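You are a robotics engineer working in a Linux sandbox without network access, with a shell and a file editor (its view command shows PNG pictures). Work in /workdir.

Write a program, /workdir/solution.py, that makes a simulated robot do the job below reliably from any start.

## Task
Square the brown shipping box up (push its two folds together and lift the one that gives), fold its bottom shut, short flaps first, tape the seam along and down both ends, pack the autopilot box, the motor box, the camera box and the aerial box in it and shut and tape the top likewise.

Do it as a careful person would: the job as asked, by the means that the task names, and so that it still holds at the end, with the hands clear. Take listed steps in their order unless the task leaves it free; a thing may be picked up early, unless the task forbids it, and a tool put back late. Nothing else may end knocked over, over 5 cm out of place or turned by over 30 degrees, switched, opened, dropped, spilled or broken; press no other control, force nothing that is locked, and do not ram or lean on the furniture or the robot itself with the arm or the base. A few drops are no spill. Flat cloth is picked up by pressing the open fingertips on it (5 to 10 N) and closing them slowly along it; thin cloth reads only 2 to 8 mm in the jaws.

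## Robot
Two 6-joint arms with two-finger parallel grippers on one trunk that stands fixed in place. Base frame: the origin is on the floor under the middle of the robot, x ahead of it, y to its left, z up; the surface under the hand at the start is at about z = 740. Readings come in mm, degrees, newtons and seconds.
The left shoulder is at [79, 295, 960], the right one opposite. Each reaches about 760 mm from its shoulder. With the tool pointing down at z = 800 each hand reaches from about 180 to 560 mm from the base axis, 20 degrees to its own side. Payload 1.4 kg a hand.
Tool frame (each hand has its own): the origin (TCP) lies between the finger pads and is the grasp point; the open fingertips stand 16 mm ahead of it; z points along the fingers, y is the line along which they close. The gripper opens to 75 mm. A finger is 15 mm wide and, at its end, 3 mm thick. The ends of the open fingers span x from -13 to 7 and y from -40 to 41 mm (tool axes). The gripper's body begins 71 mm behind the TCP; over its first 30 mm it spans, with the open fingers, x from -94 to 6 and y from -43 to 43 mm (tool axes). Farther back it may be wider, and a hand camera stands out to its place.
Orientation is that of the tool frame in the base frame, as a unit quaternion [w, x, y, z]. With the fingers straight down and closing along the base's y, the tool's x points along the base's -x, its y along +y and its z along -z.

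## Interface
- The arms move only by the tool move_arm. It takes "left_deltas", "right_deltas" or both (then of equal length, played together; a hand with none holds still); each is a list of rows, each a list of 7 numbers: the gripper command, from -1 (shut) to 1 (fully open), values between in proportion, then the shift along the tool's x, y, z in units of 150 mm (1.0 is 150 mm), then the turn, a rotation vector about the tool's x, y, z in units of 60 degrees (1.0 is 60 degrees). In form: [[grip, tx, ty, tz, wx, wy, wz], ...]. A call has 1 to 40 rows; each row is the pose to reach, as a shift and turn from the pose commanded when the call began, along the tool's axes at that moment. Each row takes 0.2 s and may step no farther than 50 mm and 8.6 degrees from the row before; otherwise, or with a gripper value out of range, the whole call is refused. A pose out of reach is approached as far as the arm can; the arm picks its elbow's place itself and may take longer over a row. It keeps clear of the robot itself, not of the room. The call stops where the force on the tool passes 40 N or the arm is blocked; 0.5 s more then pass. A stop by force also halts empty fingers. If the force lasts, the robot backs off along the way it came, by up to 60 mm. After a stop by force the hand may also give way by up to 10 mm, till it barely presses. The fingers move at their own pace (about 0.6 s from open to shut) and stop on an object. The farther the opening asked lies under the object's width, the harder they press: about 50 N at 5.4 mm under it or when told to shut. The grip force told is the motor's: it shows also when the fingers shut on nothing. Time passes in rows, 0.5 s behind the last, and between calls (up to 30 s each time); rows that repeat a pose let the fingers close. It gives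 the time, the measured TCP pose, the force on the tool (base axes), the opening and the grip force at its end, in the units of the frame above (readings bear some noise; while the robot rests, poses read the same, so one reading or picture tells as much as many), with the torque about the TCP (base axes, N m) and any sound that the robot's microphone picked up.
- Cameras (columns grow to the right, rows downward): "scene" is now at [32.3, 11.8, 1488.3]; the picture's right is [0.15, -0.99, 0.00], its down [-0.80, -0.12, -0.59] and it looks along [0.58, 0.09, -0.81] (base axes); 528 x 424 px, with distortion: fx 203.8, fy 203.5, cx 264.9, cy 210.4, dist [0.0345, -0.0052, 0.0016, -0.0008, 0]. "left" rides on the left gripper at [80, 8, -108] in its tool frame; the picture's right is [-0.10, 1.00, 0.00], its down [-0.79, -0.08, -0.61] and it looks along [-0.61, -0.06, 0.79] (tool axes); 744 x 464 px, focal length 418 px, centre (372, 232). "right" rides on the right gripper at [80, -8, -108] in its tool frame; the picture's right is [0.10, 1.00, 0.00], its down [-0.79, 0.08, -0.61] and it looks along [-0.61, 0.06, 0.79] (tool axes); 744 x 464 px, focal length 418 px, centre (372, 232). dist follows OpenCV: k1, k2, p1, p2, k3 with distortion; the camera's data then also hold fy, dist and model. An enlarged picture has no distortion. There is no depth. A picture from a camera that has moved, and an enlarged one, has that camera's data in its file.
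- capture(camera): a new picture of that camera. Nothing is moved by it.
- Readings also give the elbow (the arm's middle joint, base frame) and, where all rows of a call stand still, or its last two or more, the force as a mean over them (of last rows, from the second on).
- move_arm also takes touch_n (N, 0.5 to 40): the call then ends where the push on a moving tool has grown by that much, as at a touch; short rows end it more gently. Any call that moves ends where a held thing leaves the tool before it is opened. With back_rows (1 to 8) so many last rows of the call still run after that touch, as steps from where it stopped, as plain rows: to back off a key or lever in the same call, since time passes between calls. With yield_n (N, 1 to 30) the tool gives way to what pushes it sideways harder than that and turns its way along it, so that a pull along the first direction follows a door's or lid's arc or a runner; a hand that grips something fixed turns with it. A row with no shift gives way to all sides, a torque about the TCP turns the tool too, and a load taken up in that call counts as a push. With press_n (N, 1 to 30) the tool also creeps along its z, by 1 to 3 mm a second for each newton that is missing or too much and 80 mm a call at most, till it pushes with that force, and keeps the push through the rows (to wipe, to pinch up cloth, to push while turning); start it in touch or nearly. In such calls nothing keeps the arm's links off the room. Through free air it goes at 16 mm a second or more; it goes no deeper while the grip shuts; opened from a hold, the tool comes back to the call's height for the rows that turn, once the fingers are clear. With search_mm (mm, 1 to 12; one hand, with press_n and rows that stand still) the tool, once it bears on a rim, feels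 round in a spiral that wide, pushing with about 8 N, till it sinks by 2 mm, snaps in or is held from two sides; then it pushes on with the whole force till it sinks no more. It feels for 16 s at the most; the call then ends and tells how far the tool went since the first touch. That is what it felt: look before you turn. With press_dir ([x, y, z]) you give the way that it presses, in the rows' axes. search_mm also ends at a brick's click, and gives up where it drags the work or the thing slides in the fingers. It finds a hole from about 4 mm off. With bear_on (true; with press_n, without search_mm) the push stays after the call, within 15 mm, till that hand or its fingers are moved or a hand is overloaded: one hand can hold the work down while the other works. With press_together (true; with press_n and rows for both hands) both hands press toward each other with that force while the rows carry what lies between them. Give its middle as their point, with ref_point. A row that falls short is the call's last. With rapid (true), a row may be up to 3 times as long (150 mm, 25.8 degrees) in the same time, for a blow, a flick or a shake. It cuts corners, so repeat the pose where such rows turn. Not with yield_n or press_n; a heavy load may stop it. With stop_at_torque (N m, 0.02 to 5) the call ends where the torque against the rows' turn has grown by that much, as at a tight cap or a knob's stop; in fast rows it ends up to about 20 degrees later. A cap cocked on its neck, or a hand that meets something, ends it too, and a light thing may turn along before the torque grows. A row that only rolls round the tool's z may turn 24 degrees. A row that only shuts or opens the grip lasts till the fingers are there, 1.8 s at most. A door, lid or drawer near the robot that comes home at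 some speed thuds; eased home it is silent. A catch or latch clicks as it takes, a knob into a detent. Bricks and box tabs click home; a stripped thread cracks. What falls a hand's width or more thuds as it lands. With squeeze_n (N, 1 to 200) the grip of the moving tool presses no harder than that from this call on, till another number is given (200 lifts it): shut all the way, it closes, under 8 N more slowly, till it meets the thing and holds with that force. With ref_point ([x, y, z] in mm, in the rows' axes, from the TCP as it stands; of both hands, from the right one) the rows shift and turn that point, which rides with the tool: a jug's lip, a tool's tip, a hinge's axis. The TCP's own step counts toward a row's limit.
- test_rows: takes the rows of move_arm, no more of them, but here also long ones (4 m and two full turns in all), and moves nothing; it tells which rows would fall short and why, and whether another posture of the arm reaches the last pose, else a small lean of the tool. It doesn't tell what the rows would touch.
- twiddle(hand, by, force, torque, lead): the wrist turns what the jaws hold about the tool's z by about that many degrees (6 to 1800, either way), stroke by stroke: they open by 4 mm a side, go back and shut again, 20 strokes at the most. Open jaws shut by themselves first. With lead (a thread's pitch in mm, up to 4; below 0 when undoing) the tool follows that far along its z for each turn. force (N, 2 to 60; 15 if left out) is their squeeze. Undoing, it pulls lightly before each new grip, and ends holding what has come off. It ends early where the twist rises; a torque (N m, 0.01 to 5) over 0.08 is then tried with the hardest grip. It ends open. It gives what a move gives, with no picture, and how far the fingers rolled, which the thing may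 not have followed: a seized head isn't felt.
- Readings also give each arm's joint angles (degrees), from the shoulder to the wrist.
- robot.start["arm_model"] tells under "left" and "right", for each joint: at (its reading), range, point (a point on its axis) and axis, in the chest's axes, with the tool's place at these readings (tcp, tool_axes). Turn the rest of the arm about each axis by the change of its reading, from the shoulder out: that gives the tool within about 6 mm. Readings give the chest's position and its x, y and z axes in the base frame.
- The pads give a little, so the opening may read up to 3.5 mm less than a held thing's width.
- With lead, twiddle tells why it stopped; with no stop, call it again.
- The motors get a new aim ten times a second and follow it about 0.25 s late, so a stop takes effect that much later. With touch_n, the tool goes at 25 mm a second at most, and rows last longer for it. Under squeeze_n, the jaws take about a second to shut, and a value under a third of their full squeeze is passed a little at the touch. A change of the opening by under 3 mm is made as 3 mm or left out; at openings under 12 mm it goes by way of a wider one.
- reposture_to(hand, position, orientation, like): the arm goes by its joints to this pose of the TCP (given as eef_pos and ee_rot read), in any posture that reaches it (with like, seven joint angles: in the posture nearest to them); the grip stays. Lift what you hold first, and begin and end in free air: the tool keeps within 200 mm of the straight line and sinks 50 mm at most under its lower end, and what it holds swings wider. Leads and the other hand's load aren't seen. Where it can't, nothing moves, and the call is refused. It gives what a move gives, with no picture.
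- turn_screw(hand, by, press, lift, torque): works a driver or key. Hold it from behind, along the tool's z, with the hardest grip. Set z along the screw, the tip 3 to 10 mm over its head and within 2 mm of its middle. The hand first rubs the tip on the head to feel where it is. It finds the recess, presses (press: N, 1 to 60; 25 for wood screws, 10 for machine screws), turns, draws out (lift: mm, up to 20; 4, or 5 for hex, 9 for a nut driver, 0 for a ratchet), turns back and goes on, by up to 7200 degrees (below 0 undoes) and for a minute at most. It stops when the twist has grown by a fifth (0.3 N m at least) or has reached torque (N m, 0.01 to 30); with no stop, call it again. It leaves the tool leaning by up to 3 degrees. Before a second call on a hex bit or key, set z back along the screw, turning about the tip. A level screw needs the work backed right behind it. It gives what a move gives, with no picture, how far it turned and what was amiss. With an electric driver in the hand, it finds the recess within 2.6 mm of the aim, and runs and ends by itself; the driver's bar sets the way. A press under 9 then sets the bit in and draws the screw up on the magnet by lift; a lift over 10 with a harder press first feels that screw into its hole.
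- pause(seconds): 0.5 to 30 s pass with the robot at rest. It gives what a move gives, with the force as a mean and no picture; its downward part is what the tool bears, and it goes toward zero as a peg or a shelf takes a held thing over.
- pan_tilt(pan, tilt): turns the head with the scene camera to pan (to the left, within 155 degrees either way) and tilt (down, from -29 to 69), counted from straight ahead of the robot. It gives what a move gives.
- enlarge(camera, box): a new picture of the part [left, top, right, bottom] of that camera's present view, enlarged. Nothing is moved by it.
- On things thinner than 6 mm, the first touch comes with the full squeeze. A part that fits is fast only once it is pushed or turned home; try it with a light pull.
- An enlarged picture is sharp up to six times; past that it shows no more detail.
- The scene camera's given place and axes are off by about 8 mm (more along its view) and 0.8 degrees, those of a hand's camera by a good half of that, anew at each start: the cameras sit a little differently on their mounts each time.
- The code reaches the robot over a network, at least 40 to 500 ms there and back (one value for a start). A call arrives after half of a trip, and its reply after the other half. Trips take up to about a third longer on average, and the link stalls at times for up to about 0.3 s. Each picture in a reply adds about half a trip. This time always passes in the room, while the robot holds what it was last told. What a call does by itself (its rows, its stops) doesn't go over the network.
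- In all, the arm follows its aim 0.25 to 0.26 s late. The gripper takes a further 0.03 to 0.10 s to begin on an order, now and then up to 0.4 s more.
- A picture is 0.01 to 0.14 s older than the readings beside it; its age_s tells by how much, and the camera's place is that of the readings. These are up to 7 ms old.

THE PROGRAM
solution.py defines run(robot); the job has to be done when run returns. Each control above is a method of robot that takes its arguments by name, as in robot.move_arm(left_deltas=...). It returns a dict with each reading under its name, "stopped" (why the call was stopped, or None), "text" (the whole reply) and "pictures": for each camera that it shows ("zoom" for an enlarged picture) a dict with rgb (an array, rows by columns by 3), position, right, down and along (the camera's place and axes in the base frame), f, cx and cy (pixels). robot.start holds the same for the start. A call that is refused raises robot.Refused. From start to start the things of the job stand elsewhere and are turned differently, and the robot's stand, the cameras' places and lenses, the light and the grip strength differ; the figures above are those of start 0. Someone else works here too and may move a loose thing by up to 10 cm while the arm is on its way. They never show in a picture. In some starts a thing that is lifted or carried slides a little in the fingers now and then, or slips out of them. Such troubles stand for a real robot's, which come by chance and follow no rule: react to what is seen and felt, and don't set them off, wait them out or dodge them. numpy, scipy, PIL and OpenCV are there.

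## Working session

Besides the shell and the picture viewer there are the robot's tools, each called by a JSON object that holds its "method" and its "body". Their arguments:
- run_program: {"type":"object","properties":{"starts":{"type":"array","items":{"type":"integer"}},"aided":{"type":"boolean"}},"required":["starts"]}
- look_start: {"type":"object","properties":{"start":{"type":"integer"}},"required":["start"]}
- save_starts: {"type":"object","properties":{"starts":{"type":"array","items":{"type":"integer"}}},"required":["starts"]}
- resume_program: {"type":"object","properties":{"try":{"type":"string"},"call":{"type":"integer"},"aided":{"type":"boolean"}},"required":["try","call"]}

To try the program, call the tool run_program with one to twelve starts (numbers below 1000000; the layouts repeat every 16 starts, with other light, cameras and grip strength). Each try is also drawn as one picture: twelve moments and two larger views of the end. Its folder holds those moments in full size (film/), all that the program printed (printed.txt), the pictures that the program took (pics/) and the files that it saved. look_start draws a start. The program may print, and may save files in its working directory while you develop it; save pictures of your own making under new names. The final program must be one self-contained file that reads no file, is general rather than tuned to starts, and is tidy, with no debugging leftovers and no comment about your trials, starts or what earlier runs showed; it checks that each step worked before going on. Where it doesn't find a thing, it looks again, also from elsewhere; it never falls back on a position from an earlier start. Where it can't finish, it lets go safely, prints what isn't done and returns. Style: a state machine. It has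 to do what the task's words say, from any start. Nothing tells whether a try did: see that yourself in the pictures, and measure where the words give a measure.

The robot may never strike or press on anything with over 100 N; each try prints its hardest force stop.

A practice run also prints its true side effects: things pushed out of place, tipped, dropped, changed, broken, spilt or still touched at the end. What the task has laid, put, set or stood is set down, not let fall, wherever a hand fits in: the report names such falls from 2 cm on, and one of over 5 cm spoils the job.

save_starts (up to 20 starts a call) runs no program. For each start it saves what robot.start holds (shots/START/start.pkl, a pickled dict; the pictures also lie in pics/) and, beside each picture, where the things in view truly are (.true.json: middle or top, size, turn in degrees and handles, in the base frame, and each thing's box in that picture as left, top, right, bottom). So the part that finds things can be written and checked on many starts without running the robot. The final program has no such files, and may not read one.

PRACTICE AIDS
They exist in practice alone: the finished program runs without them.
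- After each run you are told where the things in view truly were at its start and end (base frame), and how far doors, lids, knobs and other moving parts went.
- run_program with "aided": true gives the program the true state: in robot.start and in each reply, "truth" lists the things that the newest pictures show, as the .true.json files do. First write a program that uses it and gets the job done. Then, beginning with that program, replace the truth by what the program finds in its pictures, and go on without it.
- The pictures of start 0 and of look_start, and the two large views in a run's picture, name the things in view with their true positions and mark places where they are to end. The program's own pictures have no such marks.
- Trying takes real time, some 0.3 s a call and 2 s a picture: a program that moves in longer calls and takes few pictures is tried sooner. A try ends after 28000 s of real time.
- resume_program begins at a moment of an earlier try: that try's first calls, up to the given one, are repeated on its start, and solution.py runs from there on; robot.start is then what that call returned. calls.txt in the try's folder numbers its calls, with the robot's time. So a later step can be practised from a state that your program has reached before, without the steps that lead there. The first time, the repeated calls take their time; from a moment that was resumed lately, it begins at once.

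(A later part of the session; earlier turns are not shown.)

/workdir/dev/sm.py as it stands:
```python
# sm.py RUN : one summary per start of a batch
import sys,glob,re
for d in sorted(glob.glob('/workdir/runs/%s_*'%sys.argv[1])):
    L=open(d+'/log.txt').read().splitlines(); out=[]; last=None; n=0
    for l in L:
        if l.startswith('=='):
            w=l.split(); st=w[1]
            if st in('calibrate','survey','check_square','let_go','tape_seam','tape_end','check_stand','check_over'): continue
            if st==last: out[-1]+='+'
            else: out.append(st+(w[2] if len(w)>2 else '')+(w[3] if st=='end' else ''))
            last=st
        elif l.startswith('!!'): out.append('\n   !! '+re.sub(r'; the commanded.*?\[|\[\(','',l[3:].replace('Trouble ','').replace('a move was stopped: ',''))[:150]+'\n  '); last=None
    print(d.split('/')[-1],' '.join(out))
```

```bash
cd /workdir; cat src/b_eye.py src/e_main.py; cat dev/z_dev.py; cat dev/build.sh
```

```text
# ---------------------------------------------------------------- the things of the job

LENGTH, WIDTH, WALL, FLAP, CARD = 220.0, 150.0, 101.0, 76.0, 3.5
ITEMS = {'autopilot': ('blue', (95, 54, 30)), 'motor': ('red', (53, 53, 40)),
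         'camera': ('yellow', (65, 45, 35)), 'aerial': ('green', (85, 36, 30))}
ROLL, HANDLE, ROLLER = vec(37, 8, 0), vec(-45, -17, 0), vec(142, -51, 0)
GUN_MIDDLE = 29.0


def tube(place, shear, far):
    """The box on a long wall, whose middle is the place: its end walls raised by `shear`, its far flaps `far` long."""
    lower = corners((-LENGTH / 2, LENGTH / 2), (2 - WALL / 2 - FLAP, WALL / 2 + far - 2), (1,))
    return [place.all(np.r_[lower, lower + (WIDTH * cos(shear), 0, WIDTH * sin(shear) + CARD)])]


def carton(place, rim, short=0.0, right=0.0, left=0.0):
    """The box standing with its rim at this height, its short and its two long upper flaps turned in by these angles."""
    u, v, flap = LENGTH / 2, WIDTH / 2, FLAP - 2
    solids = [corners((-u, u), (-v, v), (0, rim))]
    for s, long in ((1, left), (-1, right)):
        solids.append(np.r_[corners((s * u,), (4 - v, v - 4), (rim - CARD,)),
                            corners((s * (u - flap * sin(short)),), (4 - v, v - 4), (rim - CARD + flap * cos(short),))])
        solids.append(np.r_[corners((4 - u, u - 4), (s * v,), (rim,)),
                            corners((4 - u, u - 4), (s * (v - flap * sin(long)),), (rim + flap * cos(long),))])
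    return [place.all(solid) for solid in solids]


def cuboid(place, length, width, height, lift=0.0):
    return [place.all(corners((-length / 2, length / 2), (-width / 2, width / 2), (lift, lift + height)))]


def gun(place):
    roll = [ROLL + (54.5 * cos(a), 54.5 * sin(a), z) for a in range(0, 360, 20) for z in (5, 53)]
    return [place.all(np.array(roll)), place.all(corners((-153, -23), (-28, -6), (4, 36)))]


class Thing:
    """A thing on the table: its outline is shape(place, *form), and it looks the same when turned by `period`."""

    def __init__(self, name, colour, shape, form=(), period=180):
        self.name, self.colour, self.shape, self.form, self.period = name, colour, shape, form, period
        self.place = None

    def solids(self, place=None):
        return self.shape(place or self.place, *self.form)

    def block(self, place=None):
        return Block(place or self.place, self.solids(place))

    def reform(self, index, value):
        self.form = self.form[:index] + (value,) + self.form[index + 1:]


# ---------------------------------------------------------------- pictures

def tints(rgb):
    """Redness, yellowness and lightness of each pixel, as logarithms."""
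    logs = np.log(cv2.GaussianBlur(np.asarray(rgb, np.float32), (0, 0), 0.8) + 6)
    return np.dstack([logs[..., 0] - logs[..., 1], logs[..., 1] - logs[..., 2], logs.mean(axis=2)])


def table_tint(picture):
    """The commonest light colour where a picture looks at the middle of the table."""
    view = View(picture, 0)
    spots = np.int32(view.pixels(corners(range(330, 720, 14), range(-680, 400, 14), (TABLE,))))
    spots = spots[np.all((spots >= 0) & (spots < view.light.shape[::-1]), axis=1)]
    pixels = tints(picture['rgb'])[spots[:, 1], spots[:, 0]]
    pixels = pixels[(pixels[:, 2] > 4.2) & (pixels[:, 1] > 0.03)]
    if not len(pixels):
        raise Trouble('the table is not to be seen')
    alike = np.linalg.norm(pixels[:, None, :2] - pixels[:, :2], axis=2) < 0.04
    return np.median(pixels[alike[alike.sum(axis=1).argmax()]], axis=0)


class View:
    """An undistorted picture with its camera's place, and its pixels sorted by colour."""

    def __init__(self, picture, table, shift=(0, 0, 0), twist=np.eye(3)):
        self.origin = vec(*picture['position']) + shift
        self.axes = twist @ np.column_stack([picture['right'], picture['down'], picture['along']])
        self.f, self.centre = picture['f'], vec(picture['cx'], picture['cy'])
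        red, yellow, self.light = np.moveaxis(tints(picture['rgb']) - table, 2, 0)
        self.warmth, self.hidden = red + yellow, np.zeros(red.shape, bool)
        self.colour = {'blue': yellow < -0.45, 'green': (red < -0.35) & (yellow > -0.45),
                       'red': (red > 0.4) & (yellow < 0.2), 'yellow': (yellow > 0.55) & (red < 0.19),
                       'orange': (yellow > 0.38) & (red > 0.19), 'straw': (yellow > 0.28) & (red < yellow / 2),
                       'brown': (self.warmth > 0.14) & (red > 0.04) & (red < 0.4) & (yellow > 0.02) & (yellow < 0.38),
                       'beige': (np.hypot(red, yellow) < 0.1) & (self.light > -0.7)}
        self.colour['dark'] = (self.light < -0.6) & (np.abs(self.warmth + 0.15) < 0.25)

    def pixels(self, points):
        seen = (points - self.origin) @ self.axes
        return self.centre + self.f * seen[..., :2] / np.maximum(seen[..., 2:], 20.0)

    def on_level(self, pixel, z):
        ray = self.axes @ np.r_[(pixel - self.centre) / self.f, 1]
        return self.origin + ray * (z - self.origin[2]) / ray[2]

    def scale(self, point):
        """Pixels to a millimetre at a point."""
        return self.f / max((point - self.origin) @ self.axes[:, 2], 20.0)

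    def sample(self, image, points):
        where = self.pixels(points).astype(np.float32)
        return cv2.remap(image.astype(np.float32), where[..., 0], where[..., 1], cv2.INTER_LINEAR)

    def cover(self, solids):
        mask = np.zeros(self.light.shape, np.uint8)
        for solid in solids:
            cv2.fillConvexPoly(mask, cv2.convexHull(np.int32(self.pixels(solid) * 16)), 1, shift=4)
        return mask

    def hide_arms(self, hands):
        mask = self.hidden.astype(np.uint8)
        for h in hands:
            joints = forward(h.side, h.q + h.zero)[2][1:5] + h.offset
            for a, b, radius in zip(joints, joints[1:], (62, 56, 45)):
                ends = [tuple(int(v) for v in self.pixels(p)) for p in (a, b)]
                cv2.line(mask, *ends, 1, int(2 * radius * max(self.scale(a), self.scale(b))))
        self.hidden = mask > 0

    def hide(self, solids, margin):
        size = 2 * int(margin * self.scale(solids[0][0])) + 1
        self.hidden = self.hidden | (cv2.dilate(self.cover(solids), np.ones((size, size), np.uint8)) > 0)

    def any(self, *colours):
        return np.any([self.colour[c] for c in colours], axis=0)

    def votes(self, colour, scale):
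        """For each pixel, how far it speaks for (up to 1) or against (down to -1) a thing of this colour."""
        printed = ('blue', 'green', 'red', 'yellow')
        if colour == 'brown':
            votes = np.where(self.any('brown', 'orange'), 1.0, np.where(self.any('dark', *printed), 0.0, -1.0))
        elif colour == 'orange':
            votes = np.where(self.any('orange', 'red'), 1.0, np.where(self.any('dark'), 0.0, -1.0))
        else:
            own = cv2.morphologyEx(self.any(colour).astype(np.uint8), cv2.MORPH_OPEN, np.ones((2, 2)))
            near = cv2.distanceTransform(1 - own, cv2.DIST_L2, 3) < 20 * scale
            label = near & ((self.warmth < -0.13) | self.any('straw') & (colour == 'yellow'))
            votes = np.where(self.any(colour), 1.0, np.where(label, 0.7, -0.3))
            votes = np.where(self.any('beige', *(c for c in printed if c != colour)), -1.0, votes)
            votes = np.where(self.any('dark'), 0.0, votes)
            votes = np.where(binary_fill_holes(votes > 0), np.maximum(votes, 0.7), votes)
        return (votes * ~self.hidden).astype(np.float32)

    def fit(self, votes, shape, guess, steps):
        """The numbers for which the outline of shape(*numbers) takes in the most votes, by a pattern search."""
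        def score(numbers):
            mask = self.cover(shape(*numbers))
            return cv2.mean(votes, mask)[0] * cv2.countNonZero(mask)

        best = vec(*guess)
        top, moves = score(best), [move for move in np.diag(vec(*steps)) if move.any()]
        moves += [a + s * b for i, a in enumerate(moves) for b in moves[:i] for s in (1, -1)]
        for size in (1, 0.5, 0.25, 0.12, 0.06):
            for _ in range(15):
                before = top
                for trial in (s * size * move for move in moves for s in (1, -1)):
                    value = score(best + trial)
                    if value > top:
                        best, top = best + trial, value
                if top == before:
                    break
        return best, top

    def agreement(self, votes, solids):
        """How well an outline suits the votes, from 0 to 1: full inside, empty just outside, and mostly in sight."""
        inside = self.cover(solids)
        rim = int(2 * max(3, 8 * self.scale(solids[0].mean(axis=0))) + 1)
        around = cv2.dilate(inside, np.ones((rim, rim), np.uint8)) > inside
        inner = (inside > 0) & ~(cv2.erode(inside, np.ones((rim, rim), np.uint8)) > 0)
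        good = np.sum(votes[inner] > 0) + np.sum(votes[around] < 0)
        bad = np.sum(votes[inner] < -0.5) + np.sum(votes[around] > 0)
        return good / max(good + bad, 0.4 * (inner.sum() + around.sum()), 1)

    def find(self, thing, seeds, loose=()):
        """The best fit of a thing from these places, with steps `loose` for its form: (agreement, place, form)."""
        def shape(x, y, yaw, *form):
            return thing.shape(Place(x, y, yaw), *form)

        if not seeds:
            return 0.0, None, None
        votes = self.votes(thing.colour, self.scale(seeds[0].p))
        steps = (14, 14, 8) + (loose or (0,) * len(thing.form))
        fits = [self.fit(votes, shape, (s.x, s.y, s.yaw, *thing.form), steps) for s in seeds]
        best = max(fits, key=lambda fit: fit[1])[0]
        return self.agreement(votes, shape(*best)), Place(*best[:3]), tuple(best[3:])

    def blobs(self, colour, z, least):
        """The middles, at height z, of the patches of a colour that are over `least` mm2, largest first."""
        mask = cv2.morphologyEx((self.colour[colour] & ~self.hidden).astype(np.uint8), cv2.MORPH_CLOSE, np.ones((3, 3)))
        _, _, stats, middles = cv2.connectedComponentsWithStats(mask)
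        points = [self.on_level(m, z) for m in middles[1:]]
        found = [(area / self.scale(p) ** 2, p) for area, p in zip(stats[1:, cv2.CC_STAT_AREA], points)]
        found.sort(key=lambda blob: -blob[0])
        return [p for area, p in found if area > least and 130 < p[0] < 850 and abs(p[1]) < 850]

    def patches(self, mask):
        """The outlines of a mask's larger patches, as they would lie on the table."""
        outlines = cv2.findContours(mask.astype(np.uint8), cv2.RETR_EXTERNAL, cv2.CHAIN_APPROX_SIMPLE)[0]
        return [np.array([self.on_level(pixel, TABLE) for pixel in cv2.convexHull(outline)[:, 0]])
                for outline in outlines if 25 < cv2.contourArea(outline) < 1500]

    def fingertip(self, hand):
        """The pixel where the shut fingers of a hand end, or None."""
        tip, along = hand.point(), hand.R[:, 2]
        guess, scale = self.pixels(tip), self.scale(tip)
        ahead = unit(self.pixels(tip + along) - guess)
        grey = ((self.light < -0.45) & (self.warmth < 0.0) & (self.warmth > -0.5)).astype(np.uint8)
        labels = cv2.connectedComponents(cv2.morphologyEx(grey, cv2.MORPH_OPEN, np.ones((2, 2))))[1]
        root = labels[self.cover([hand.p + corners((-40, 0), (-12, 12), (-70, -45)) @ hand.R.T]) > 0]
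        if not root.any():
            return None
        spots = np.argwhere(labels == np.bincount(root[root > 0]).argmax())[:, ::-1] - 0.5
        spots = spots[np.linalg.norm(spots - guess, axis=1) < 62 * scale]
        if len(spots) < 50:
            return None
        reach = spots @ ahead
        end = spots[reach > reach.max() - 2.0 * scale]
        pointed = np.ptp(end @ (ahead[1], -ahead[0])) < 20 * scale and np.linalg.norm(end.mean(axis=0) - guess) < 48 * scale
        return end.mean(axis=0) + ahead * scale if pointed else None


USUAL_ERRORS = np.r_[5, 5, 6, 0.5, 0.5, 0.5, [0.6, 0.7, 0.7, 3, 2.3, 1.8, 2, 3, 2] * 2]


class Eye:
    """Takes pictures, and corrects the scene camera's place by where it has seen the fingertips."""

    def __init__(self, robot, hands):
        self.robot, self.hands = robot, hands
        self.shift, self.twist, self.tints, self.whole = np.zeros(3), np.eye(3), {}, None

    def turn(self, pan, tilt):
        """Turns the head to where it stays, and learns how the table looks to the cameras."""
        self.robot.pan_tilt(pan=pan, tilt=tilt)
        pictures = {camera: self.robot.capture(camera=camera)['pictures'][camera] for camera in ('scene', 'left')}
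        self.tints = self.tints or {camera: table_tint(picture) for camera, picture in pictures.items()}
        self.whole = View(pictures['scene'], self.tints['scene'])

    def look(self, points, margin):
        """An enlarged scene picture that holds these points."""
        spots = self.whole.pixels(np.atleast_2d(points))
        size = vec(*self.whole.light.shape[::-1])
        room = margin * self.whole.scale(np.atleast_2d(points).mean(axis=0))
        half = size * min(np.max((np.ptp(spots, axis=0) / 2 + room) / size), 0.5)
        middle = np.clip((spots.min(axis=0) + spots.max(axis=0)) / 2, half, size - half)
        reply = self.robot.enlarge(camera='scene', box=[int(v) for v in np.r_[middle - half, middle + half]])
        view = View(reply['pictures']['zoom'], self.tints['scene'], self.shift, self.twist)
        view.hide_arms(self.hands)
        return view

    def from_hand(self, hand):
        picture = self.robot.capture(camera=hand.name)['pictures'][hand.name]
        twist, lens = hand.R @ hand.reading[1].T, vec(*picture['position'])
        return View(picture, self.tints[hand.name], hand.p + twist @ (lens - hand.reading[0]) - lens, twist)

    def calibrate(self, sightings):
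        """Fits the errors of the camera's place and of the arms' joints to sightings (view, hand, joint angles, pixel).

        An arm's readings are taken to be nearly right where its tool points down, straight ahead of the shoulder."""
        def arm(x, hand):
            zero, rest = np.split(x[6:].reshape(2, 9)[self.hands.index(hand)], [6])
            ahead = vec(400, 300 * hand.side, 800)
            return zero, rest + ahead - forward(hand.side, inverse(hand.side, ahead, DOWN)[0] + zero)[0]

        def misses(x):
            twist, arms = Rot.from_rotvec(np.radians(x[3:6])).as_matrix(), {h: arm(x, h) for h in self.hands}
            errors = []
            for view, hand, q, pixel in sightings:
                p, R = forward(hand.side, q + arms[hand][0])[:2]
                seen = (p + R @ (1, 2 * hand.side, 15) + arms[hand][1] - view.origin - x[:3]) @ twist @ view.axes
                errors.append((seen[:2] - (pixel - view.centre) * seen[2] / view.f) / 1.5)
            return np.r_[np.ravel([e / (1 + e @ e / 4) ** 0.3 for e in errors]), x / USUAL_ERRORS]

        x = least_squares(misses, np.zeros(24)).x
        self.shift, self.twist = x[:3], Rot.from_rotvec(np.radians(x[3:6])).as_matrix()
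        for hand in self.hands:
            hand.adjust(*arm(x, hand))
    # ------------------------------------------------------------ running

    def relax(self):
        """Has both hands stop pushing, and stay where they are."""
        for h in self.hands:
            h.aim, h.bias = Aim(h.p, h.R, h.aim.grip), np.zeros(6)
        self.rig.go(Leg({h: h.aim for h in self.hands}, rows=3))

    def draw_back(self, h, *ways):
        """Shifts a hand by the first of these ways that it can go."""
        for way in ways:
            if h.leeway(h.aim.shifted(way / 2), h.aim.shifted(way)) > min(h.leeway(h.aim), 0.0):
                self.rig.go(Leg({h: h.aim.shifted(way)}, step=20))
                return

    def let_go(self):
        """Frees both hands gently, draws them back, and puts down what they hold."""
        self.pin = None
        self.relax()
        holder = self.held and (self.right if self.held is self.gun else self.left)
        if holder and holder.width < 12:
            holder.bear()
            holder = self.held = None
        for h in self.hands:
            if h is holder:
                out = -30 * self.box.place.R @ self.stretch.inward if self.stretch else UP * 30
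                self.draw_back(h, out, UP * 20)
            elif h.point()[2] < TABLE + 290 and h.point()[0] > 190:
                if h.width > 1.0 and h.aim.grip == SHUT:
                    self.rig.go(Leg({h: Aim(grip=gap(h.width + 22))}, rows=3), squeeze_n=FIRM)
                back = -50 * h.aim.R[:, 2]
                self.draw_back(h, back + UP * 15, back, UP * 50, back / 2)
        self.stretch = None
        if self.held is self.gun:
            self.stand_aside(self.left)
            self.leave_gun(self.gun.place)
        elif self.held:
            self.put(self.held, self.grasp, self.held.place)

    def run(self, state='calibrate'):
        visits, troubles, free = Counter(), 0, True
        while state and troubles < MOST_TROUBLES and visits[state, self.end] < MOST_VISITS:
            visits[state, self.end] += 1
            try:
                if not free:
                    self.let_go()
                    free = True
                state = getattr(self, state)()
            except (Trouble, self.rig.robot.Refused) as trouble:
                print('%s: %s' % (state, trouble))
                state = AFTER_TROUBLE.get(state, state) if free else state
                free, troubles = False, troubles + 1
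        if state:
            self.give_up(state)

    def give_up(self, state):
        steps = [step for step, (end, states) in enumerate(STEPS.values()) if state in states and end in (None, self.end)]
        print('not done: ' + ', '.join(list(STEPS)[min(steps, default=0):]))
        try:
            self.let_go()
            self.park()
        except (Trouble, self.rig.robot.Refused) as trouble:
            print('the hands are not clear: %s' % trouble)


MOST_TROUBLES, MOST_VISITS = 20, 16
AFTER_TROUBLE = {'square': 'check_square', 'overbend': 'check_square', 'stand': 'check_stand', 'long_flaps': 'swivel',
                 'hold': 'swivel', 'tape': 'ready_gun', 'tape_seam': 'ready_gun', 'tape_end': 'ready_gun',
                 'turn_over': 'check_over'}
SHUTTING = 'short_flaps', 'ready_gun', 'swivel', 'long_flaps'
TAPING = 'hold', 'tape', 'tape_seam', 'tape_end', 'check_tape'
STEPS = {'square the box up': (None, ()), 'shut its bottom': ('bottom', ('stand', 'check_stand') + SHUTTING),
         'tape its bottom': ('bottom', TAPING), 'pack the small boxes': (None, ('turn', 'turn_over', 'check_over', 'pack')),
         'shut its top': ('top', SHUTTING), 'tape its top': ('top', TAPING),
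         'put the tape gun back': (None, ('stow_gun', 'finish'))}


def run(robot):
    Job(robot).run()


# ================================================================ development only
import base64, pickle, re, sys, traceback, zlib
np.set_printoptions(precision=1, suppress=True, linewidth=200)
_LOG, _ST = open('log.txt', 'w'), open('state.txt', 'w')
DEV = dict(n=0, t=0.0, truth={}, reply=None)


def log(*a):
    s = ' '.join(str(x) for x in a)
    print(re.sub(r'-0\b(?!\.\d)', '0', re.sub(r' +', ' ', s.replace('. ', ' ').replace('.]', ']'))).replace('[ ', '['), file=_LOG, flush=True)


class Counted:
    def __init__(self, robot):
        self._r, self.start, self.Refused = robot, robot.start, robot.Refused

    def __getattr__(self, name):
        def call(**k):
            out = getattr(self._r, name)(**k)
            DEV['n'] += 1; DEV['t'] = out.get('clock', DEV['t']); DEV['reply'] = out
            odd = [l for l in out.get('text', '').splitlines() if re.search('short|reach|clear of|limit|slid|gave way|backed', l) and not out.get('stopped')]
            if odd: log('   TEXT #%d' % DEV['n'], ' | '.join(odd)[:260])
            if 'truth' in out:
                DEV['truth'] = {t['name'].replace('brown shipping box', 'B').replace(' flap', '').replace(' bottom', '_b').replace(' top', '_t'): t for t in out['truth']}
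            return out
        return call


def freeze(o):
    if isinstance(o, np.ndarray): return ('nd', o.tolist(), str(o.dtype))
    if isinstance(o, np.generic): return o.item()
    if isinstance(o, (Place, Aim, Thing, Grasp)): return ('obj', type(o).__name__, freeze(vars(o)))
    if isinstance(o, Stretch): return ('fn', next(k for k, v in globals().items() if v is o))
    if callable(o): return ('fn', o.__name__)
    if isinstance(o, dict): return {k: freeze(v) for k, v in o.items()}
    if isinstance(o, list): return [freeze(v) for v in o]
    if isinstance(o, tuple): return ('tu', [freeze(v) for v in o])
    return o


def thaw(o):
    if isinstance(o, dict): return {k: thaw(v) for k, v in o.items()}
    if isinstance(o, list): return [thaw(v) for v in o]
    if isinstance(o, tuple):
        if o[0] == 'nd': return np.array(o[1], o[2])
        if o[0] == 'fn': return globals()[o[1]]
        if o[0] == 'tu': return tuple(thaw(v) for v in o[1])
        x = object.__new__(globals()[o[1]]); vars(x).update(thaw(o[2])); return x
    return o


def dump(job, state):
    d = dict(job={k: v for k, v in vars(job).items() if k not in ('rig', 'left', 'right', 'hands', 'eye', 'held', 'visits') and not callable(v)},
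             held=job.held and job.held.name, hands=[vars(h) for h in job.hands], eye={k: getattr(job.eye, k) for k in ('shift', 'twist', 'tints')})
    print(DEV['n'], state, base64.b64encode(zlib.compress(pickle.dumps(freeze(d), 2))).decode(), file=_ST, flush=True)


def angles():
    return ' '.join('%s=%.0f' % (n[2:].replace(' wall', 'W'), t['now']) for n, t in sorted(DEV['truth'].items()) if abs(t.get('now', 0)) > 2.5 and n not in ('B back wall', 'B right wall'))


def true_place(thing):
    T = DEV['truth']
    if thing.name == 'shipping box':
        if thing.shape is carton:
            t = T.get('B inside'); b = T.get('B')
            if t: return Place(*t['top'][:2], t['yaw'])
            return None
        t = T.get('B')
    else:
        t = T.get(next((k for k in T if 'tape gun' in k), '') if thing.name == 'tape gun' else thing.name + ' box')
    return t and Place(*t['centre'][:2], t['yaw'])


def instrument(job):
    rig = job.rig
    go, glance, find, cal, tipf = rig.go, job.glance, View.find, job.eye.calibrate, View.fingertip

    def go2(*legs, **k):
        ok = go(*legs, **k)
        fr = [f for f in traceback.extract_stack()[:-1] if f.name not in ('do', 'travel', 'go2', 'approach')][-1]
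        used = [h for h in job.hands if any(h in getattr(l, 'aims', l) for l in legs)]
        r = DEV['reply']
        if fr.name == 'press_roller':
            st = sys._getframe(1).f_locals['stretch']; e = job.right.error() @ job.box.place.R
            log('     roll #%d' % DEV['n'], 's%.0f' % job.progress(st), 'e', np.round(e), 'd%.0f%+.0f' % (job.drift, job.steer), 'y%.0f' % job.yielded, 'F', np.round(np.array(r['right_contact_force']) @ job.box.place.R), rig.heard.replace('heard: ', '!'), sys._getframe(3).f_code.co_name if sys._getframe(2).f_code.co_name != 'roll' else '') if rig.heard or sys._getframe(2).f_code.co_name != 'roll' or abs(e @ st.inward) > 3 else 0
        elif fr.name not in ('settle', 'park', 'stand_aside') or not ok or rig.heard: log('    .%s:%d #%d t%.0f' % (fr.name, fr.lineno, DEV['n'], DEV['t']), *('%s%s e%s r%.0f F%s w%.0f' % (h.name[0].upper(), np.round(h.point(h.aim.at)), np.round(h.error()), np.degrees(Rot.from_matrix(h.R.T @ h.aim.R).magnitude()), np.round(r[h.name + '_contact_force']), h.width) for h in used),
            rig.heard.replace('heard: ', '!'), '' if ok else 'STOP ' + str(rig.stopped)[:200])
        return ok

    def snap(tag='', cams=()):
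        job.eye.look(np.concatenate(job.box.solids()), 90)
        r = DEV['reply']
        log('   snap #%d' % DEV['n'], tag, angles(), {k: DEV['truth']['B'].get(k) for k in ('centre', 'yaw', 'tilt')} if 'B' in DEV['truth'] else '', *('q%s T%s' % (np.round(h.q), r[h.name + '_torque']) for h in job.hands if h.name + '_torque' in r))
        for c in cams: rig.robot.capture(camera=c)
        g = DEV['truth'].get('red tape gun')
        if g and job.held is job.gun:
            h = job.right; c, k = (vec(*g['centre']) - h.p) @ h.R, (vec(*g['handles'][0]) - h.p) @ h.R
            log('   gun in tool: centre', np.round(c @ HUNG.T), 'handle', np.round(k @ HUNG.T), 'w', h.width, 'Fg', DEV['reply'].get('right_grasp_force'))
    globals()['snap'] = snap

    def find2(self, thing, seeds, loose=()):
        out = find(self, thing, seeds, loose)
        DEV['fit'] = out; DEV['agree'] = DEV.get('agree', []) + [round(float(out[0]), 2)]
        return out

    def glance2(thing, *a, **k):
        DEV['agree'] = []
        ok = glance(thing, *a, **k)
        p, t = thing.place, true_place(thing)
        err = 'err(%.0f %.0f %.0f)' % (p.x - t.x, p.y - t.y, wrap(p.yaw - t.yaw, min(thing.period, 180))) if t else ''
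        log('  see #%d' % DEV['n'], thing.name.split()[0], 'ok' if ok else 'NO', DEV['agree'], '(%.0f %.0f %.0f)' % (p.x, p.y, p.yaw), np.round(thing.form) if thing is job.box else '', err, angles() if thing is job.box else '')
        return ok

    def confirm2(thing, hand=job.left):
        DEV['agree'] = []; was = thing.place
        try: return confirm(thing)
        finally:
            p, t = DEV['fit'][1], true_place(thing)
            log('  hand #%d' % DEV['n'], thing.name.split()[0], DEV['agree'], 'vs scene (%.0f %.0f %.0f)' % (p.x - was.x, p.y - was.y, wrap(p.yaw - was.yaw, 180)), t and 'err(%.0f %.0f %.0f)' % (p.x - t.x, p.y - t.y, wrap(p.yaw - t.yaw, thing.period)))
    confirm, job.sight = job.sight, confirm2

    def cal2(s):
        cal(s)
        e = job.eye
        tips = [h.posed(q).point() for v, h, q, px in s]
        res = [(v.pixels(v.origin + (t - v.origin - e.shift) @ e.twist) - px) / v.scale(t) for (v, h, q, px), t in zip(s, tips)]
        pickle.dump([(dict(origin=v.origin, axes=v.axes, f=v.f, centre=v.centre), h.side, q, px) for v, h, q, px in s], open('cal.pkl', 'wb'))
        log('  cal', len(s), 'shift', e.shift, 'twist', np.degrees(Rot.from_matrix(e.twist).as_rotvec()), 'zero', *(h.zero for h in job.hands), 'off', *(h.offset for h in job.hands), 'res', np.round(np.ravel(res)))

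    def tip2(self, hand):
        px = tipf(self, hand)
        log('    tip #%d' % DEV['n'], hand.name, px, None if px is None else (px - self.pixels(hand.point())) / self.scale(hand.point()))
        return px

    rig.go, job.glance, View.find, job.eye.calibrate, View.fingertip = go2, glance2, find2, cal2, tip2

    def staged(name, fn):
        def state():
            if name in STOP_AT and DEV.setdefault('seen', {}).get(name, 0) >= STOP_AT[name]:
                dump(job, name); log('== stop before', name, '#%d t%.0f' % (DEV['n'], DEV['t'])); return None
            DEV.setdefault('seen', {})[name] = DEV.get('seen', {}).get(name, 0) + 1
            dump(job, name); log('== %s #%d t%.0f' % (name, DEV['n'], DEV['t']))
            try:
                return fn()
            except Exception as e:
                log('!! %s' % type(e).__name__, str(e)[:250], [(f.name, f.lineno) for f in traceback.extract_tb(e.__traceback__)][1:])
                if DEV.setdefault('tr', []).append(1) or len(DEV['tr']) > STOP_AT.get('!', 99): return None
                raise
        return state
    for name in STATES:
        if hasattr(job, name): setattr(job, name, staged(name, getattr(job, name)))


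STATES = 'calibrate survey clear drag square check_square overbend stand check_stand short_flaps ready_gun swivel long_flaps hold tape tape_seam tape_end check_tape turn turn_over check_over pack stow_gun finish let_go'.split()


def run(robot):
    job = Job(Counted(robot)); state = 'calibrate'
    if robot.start.get('clock', 0) > 1:
        R = [(r, thaw(pickle.loads(zlib.decompress(base64.b64decode(r[2]))))) for r in RESUME]
        r, d = min(R, key=lambda r: sum(np.linalg.norm(v['reading'][0] - h.reading[0]) for h, v in zip(job.hands, r[1]['hands'])))
        DEV['n'], state = int(r[0]), r[1]
        vars(job).update(d['job']); vars(job.eye).update(d['eye'])
        job.held = next((t for t in job.loose + [job.gun, job.box] if t.name == d['held']), None)
        for h, v in zip(job.hands, d['hands']): vars(h).update(v); h.bulk = np.reshape(h.bulk, (-1, 4))
        job.eye.tints.setdefault('left', job.eye.tints['scene']); job.eye.turn(*HEAD)
        if not isinstance(job.taping, dict): job.taping = {'bottom': job.taping, 'top': Place(450, -115, -36)}
        for k, v in vars(Job(robot)).items(): vars(job).setdefault(k, v)
    instrument(job)
    job.run(state)
    log('== end #%d t%.0f' % (DEV['n'], DEV['t']))
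#!/bin/bash
# build.sh final | build.sh "{'stand':0}" [TRY:CALL[:STATE] ...]
cd /workdir
cat src/*.py > solution.py
if [ "$1" != final ]; then
  echo "STOP_AT = ${1:-{\}}" >> solution.py; shift
  echo "RESUME = []" >> solution.py
  for a in "$@"; do IFS=: read t c s <<< "$a"; l=($(grep "^$c " runs/$t/state.txt | tail -1)); [ -z "${l[2]}" ] && echo NO STATE $a
    echo "RESUME += [('${l[0]}', '${s:-${l[1]}}', '${l[2]}')]" >> solution.py; done
  cat dev/z_dev.py >> solution.py
fi
python3 -m py_compile solution.py
```

```bash
cd /workdir; python3 dev/sm.py 085
```

```text
085_start19 clear#38+++ drag#88+ square#95 overbend#113 stand#134 short_flaps#156 ready_gun#175+ swivel#190+ long_flaps#201 hold#223 tape#235 check_tape#346 turn#354+ turn_over#361 pack#379+++++ short_flaps#477 ready_gun#495 swivel#497+ long_flaps#506 hold#529 tape#542 check_tape#648 stow_gun#657+ finish#675 end#678t1126
085_start21 clear#38++ drag#69+ square#76 overbend#94 stand#115 short_flaps#134 ready_gun#154+ swivel#169+ long_flaps#180 hold#203 tape#215 check_tape#330 turn#339+ turn_over#346 turn#363 turn_over#365 turn#379 turn_over#381 turn#395 turn_over#397 turn#411 turn_over#413 turn#430 turn_over#432 turn#446 turn_over#448 turn#463 turn_over#465 turn#479 turn_over#481 turn#495 turn_over#497 turn#511 turn_over#513 turn#527 turn_over#529 turn#543 turn_over#545 turn#560 turn_over#562 turn#576 turn_over#578 end#597t907
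085_start23 clear#38+++ drag#85+ square#93 overbend#115 stand#134 short_flaps#154 ready_gun#173 
   !! stopped in row 4 (right hand): the arm was blocked (hand on something outside)('ready_gun', 1604), ('move_gun', 1594), ('do', 395)]
   ready_gun#184+ swivel#203+ long_flaps#216 hold#240 tape#255 check_tape#367 turn#375+ turn_over#382 stand#399 
   !! a short flap was missed 'stand', 1337)]
   stand#415 
   !! a short flap was missed 'stand', 1337)]
   pack#428++++ 
   !! the left hand is held up 'pack', 1776), ('slide', 1431), ('do', 398)]
   end#477t700
085_start24 clear#38+ drag#56+ square#64 overbend#85 stand#106 short_flaps#122 ready_gun#140+ swivel#155+ long_flaps#167 hold#190 tape#205 check_tape#313 turn#322+ turn_over#329 pack#344++++++ short_flaps#453 ready_gun#471 swivel#473+ long_flaps#486 hold#509 tape#523 check_tape#630 ready_gun#638 swivel#640 hold#640 tape#656 check_tape#771 stow_gun#780+ finish#798 end#801t1122
085_start26 clear#38+++ drag#83++ square#97 overbend#116 stand#134 short_flaps#155 ready_gun#175+ swivel#195+ long_flaps#205 hold#230 tape#245 check_tape#357 turn#366+ turn_over#373 turn#388 turn_over#390 turn#404 turn_over#406 turn#420 turn_over#422 turn#439 turn_over#441 pack#457+++++ short_flaps#551 
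   !! a short flap does not follow the finger 'short_flaps', 1485)]
   short_flaps#566 
   !! a short flap does not follow the finger 'short_flaps', 1485)]
   short_flaps#582 
   !! a short flap does not follow the finger 'short_flaps', 1485)]
   short_flaps#598 
   !! a short flap does not follow the finger 'short_flaps', 1485)]
   end#611t852
085_start28 clear#38+ drag#59++ square#71 
   !! the right hand is held up 'square', 1266), ('do', 398)]
   drag#91+ square#98 
   !! the right hand is held up 'square', 1266), ('do', 398)]
   drag#119+ square#126 overbend#153 stand#171 short_flaps#192 ready_gun#212+ swivel#232+ long_flaps#242 hold#266 tape#278 check_tape#388 turn#395+ turn_over#402 pack#419++++ short_flaps#508 ready_gun#527 swivel#529+ long_flaps#541 hold#564 tape#579 check_tape#695 stow_gun#704+ finish#718 end#721t1033
```

```bash
cd /workdir; grep -n "turn_over\|snap.*hang\|snap.*roll" runs/085_start26/log.txt | head -50 | cut -c1-260
```

```text
294:== turn_over #373 t539
295: .turn_over:1389 #374 t542 L[379 66 888] e[-1 -2 -2] r1 F[2 0 2] w0 R[505 -184 890] e[-3 0 0] r0 F[-5 0 -1] w0 
297: .turn_over:1390 #376 t543 L[384 57 829] e[0 -1 -1] r0 F[1 0 2] w0 R[502 -174 830] e[-1 1 0] r0 F[1 -1 2] w0 
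298: .turn_over:1392 #379 t546 L[392 39 829] e[0 -3 0] r0 F[-7 9 0] w0 R[490 -155 826] e[-5 4 -3] r1 F[8 -7 -3] w0 
299: .turn_over:1395 #380 t551 L[355 126 895] e[-1 -2 0] r0 F[0 7 0] w0 R[356 -96 895] e[0 2 0] r1 F[2 -7 -1] w0 
300: snap #381 hang back_b=90 front_b=90 front_t=4 leftW=88 left_b=90 right_b=91 {'centre': [311.0, 15.0, 946.0], 'yaw': -87.0, 'tilt': 104}
301: .turn_over:1397 #382 t554 L[427 123 835] e[-2 -5 2] r1 F[-4 7 0] w0 R[426 -97 831] e[-2 1 -2] r0 F[-2 -6 0] w0 
302: snap #383 roll back_b=90 front_b=90 front_t=4 leftW=88 left_b=90 right_b=91 {'centre': [374.0, 12.0, 875.0], 'yaw': -87.0, 'tilt': 93}
303: .turn_over:1399 #384 t556 L[405 164 833] e[-5 1 -4] r1 F[0 -1 -2] w0 R[410 -134 835] e[0 -1 -2] r0 F[3 2 -2] w0 
312:== turn_over #390 t560
313: .turn_over:1389 #391 t563 L[404 154 888] e[-1 -1 -2] r0 F[-2 0 0] w0 R[418 -127 889] e[-1 0 -1] r0 F[0 -1 1] w0 
315: .turn_over:1390 #393 t564 L[404 144 829] e[-1 0 -1] r0 F[-2 0 2] w0 R[419 -116 830] e[0 0 0] r0 F[0 0 2] w0 
316: .turn_over:1392 #395 t566 L[402 124 828] e[-4 -3 -1] r1 F[-2 9 0] w0 R[416 -96 829] e[-1 3 0] r1 F[0 -8 0] w0 
317: .turn_over:1395 #396 t569 L[353 126 894] e[-3 -2 -1] r1 F[2 8 0] w0 R[359 -96 896] e[3 2 1] r1 F[5 -8 -1] w0 
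318: snap #397 hang back_b=90 front_b=90 front_t=4 leftW=88 left_b=90 right_b=91 {'centre': [312.0, 16.0, 946.0], 'yaw': -89.0, 'tilt': 104}
319: .turn_over:1397 #398 t572 L[423 124 833] e[-6 -4 0] r1 F[-6 8 1] w0 R[431 -96 834] e[2 2 1] r1 F[-3 -7 -1] w0 
320: snap #399 roll back_b=90 front_b=90 front_t=4 leftW=88 left_b=90 right_b=91 {'centre': [375.0, 13.0, 874.0], 'yaw': -88.0, 'tilt': 93}
321: .turn_over:1399 #400 t574 L[406 164 833] e[-4 1 -4] r1 F[0 -1 -1] w0 R[410 -133 835] e[0 0 -2] r0 F[4 1 -1] w0 
330:== turn_over #406 t578
331: .turn_over:1389 #407 t581 L[406 156 889] e[-1 1 -1] r0 F[1 0 2] w0 R[416 -126 888] e[-1 0 -2] r0 F[-1 -1 1] w0 
333: .turn_over:1390 #409 t582 L[406 146 830] e[-1 1 0] r0 F[0 0 1] w0 R[415 -116 829] e[-1 0 -1] r0 F[0 0 2] w0 
334: .turn_over:1392 #411 t584 L[406 124 828] e[-2 -3 -1] r1 F[-2 7 1] w0 R[416 -95 829] e[0 4 0] r1 F[0 -8 -1] w0 
335: .turn_over:1395 #412 t587 L[352 126 893] e[-4 -2 -2] r1 F[0 8 0] w0 R[360 -96 896] e[4 2 1] r1 F[4 -7 -1] w0 
336: snap #413 hang back_b=90 front_b=90 front_t=4 leftW=88 left_b=90 right_b=91 {'centre': [302.0, 15.0, 935.0], 'yaw': -88.0, 'tilt': 93}
337: .turn_over:1397 #414 t590 L[423 124 833] e[-5 -4 0] r1 F[-3 6 0] w0 R[431 -95 833] e[2 3 0] r1 F[-3 -8 -1] w0 
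338: snap #415 roll back_b=90 front_b=90 front_t=4 leftW=88 left_b=90 right_b=91 {'centre': [373.0, 13.0, 873.0], 'yaw': -88.0, 'tilt': 92}
339: .turn_over:1399 #416 t592 L[408 164 834] e[-2 1 -3] r0 F[1 0 -1] w0 R[409 -133 835] e[-1 0 -2] r0 F[4 0 0] w0 
348:== turn_over #422 t596
349: .turn_over:1389 #423 t599 L[406 153 889] e[-1 -1 -1] r0 F[0 0 2] w0 R[413 -127 888] e[-2 0 -2] r0 F[-1 0 1] w0 
351: .turn_over:1390 #425 t600 L[407 144 830] e[-1 -1 0] r0 F[-1 1 2] w0 R[414 -119 828] e[-1 -1 -2] r0 F[0 -1 2] w0 
352: .turn_over:1392 #430 t605 L[403 124 827] e[-5 -2 -2] r1 F[0 9 1] w0 R[419 -95 835] e[5 4 6] r1 F[0 -9 1] w0 
353: .turn_over:1395 #431 t608 L[350 127 892] e[-6 -1 -3] r2 F[4 9 -1] w0 R[362 -95 902] e[6 3 7] r2 F[4 -8 0] w0 
354: snap #432 hang back_b=90 front_b=90 front_t=4 leftW=88 left_b=90 right_b=91 {'centre': [301.0, 16.0, 934.0], 'yaw': -88.0, 'tilt': 91}
355: .turn_over:1397 #433 t611 L[421 125 831] e[-7 -3 -2] r1 F[-4 6 0] w0 R[434 -95 840] e[5 3 8] r2 F[-3 -8 0] w0 
356: snap #434 roll back_b=90 front_b=90 front_t=4 leftW=88 left_b=90 right_b=91 {'centre': [373.0, 14.0, 873.0], 'yaw': -88.0, 'tilt': 92}
357: .turn_over:1399 #435 t613 L[408 163 835] e[-2 0 -2] r0 F[0 -1 -1] w0 R[413 -132 840] e[3 1 3] r1 F[2 1 0] w0 
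366:== turn_over #441 t617
367: .turn_over:1389 #442 t620 L[406 154 888] e[-1 0 -2] r0 F[2 0 1] w0 R[413 -126 889] e[-2 1 -1] r0 F[-2 -1 -1] w0 
369: .turn_over:1390 #444 t621 L[407 145 829] e[-1 0 -1] r0 F[1 0 1] w0 R[413 -115 829] e[-2 2 -1] r0 F[0 0 1] w0 
370: .turn_over:1392 #448 t625 L[405 123 829] e[-4 -3 0] r1 F[-3 10 1] w0 R[417 -97 831] e[3 3 2] r1 F[-3 -9 0] w0 
371: .turn_over:1395 #449 t628 L[355 125 897] e[-1 -3 2] r1 F[3 7 -1] w0 R[359 -97 896] e[3 1 1] r1 F[5 -7 -1] w0 
372: snap #450 hang front_b=90 front_t=4 leftW=88 left_b=90 right_b=90 {'centre': [419.0, 15.0, 890.0], 'yaw': -90.0, 'tilt': 126}
373: .turn_over:1397 #451 t631 L[426 124 833] e[-3 -4 0] r1 F[-4 6 1] w0 R[432 -96 836] e[3 2 4] r1 F[-4 -7 0] w0 
374: snap #452 roll front_b=90 front_t=4 leftW=88 left_b=90 right_b=90 {'centre': [476.0, 15.0, 795.0], 'yaw': -91.0, 'tilt': 90}
375: .turn_over:1399 #453 t633 L[411 164 835] e[1 1 -2] r0 F[1 -1 -1] w0 R[411 -134 836] e[1 -1 -1] r0 F[2 1 0] w0 
```

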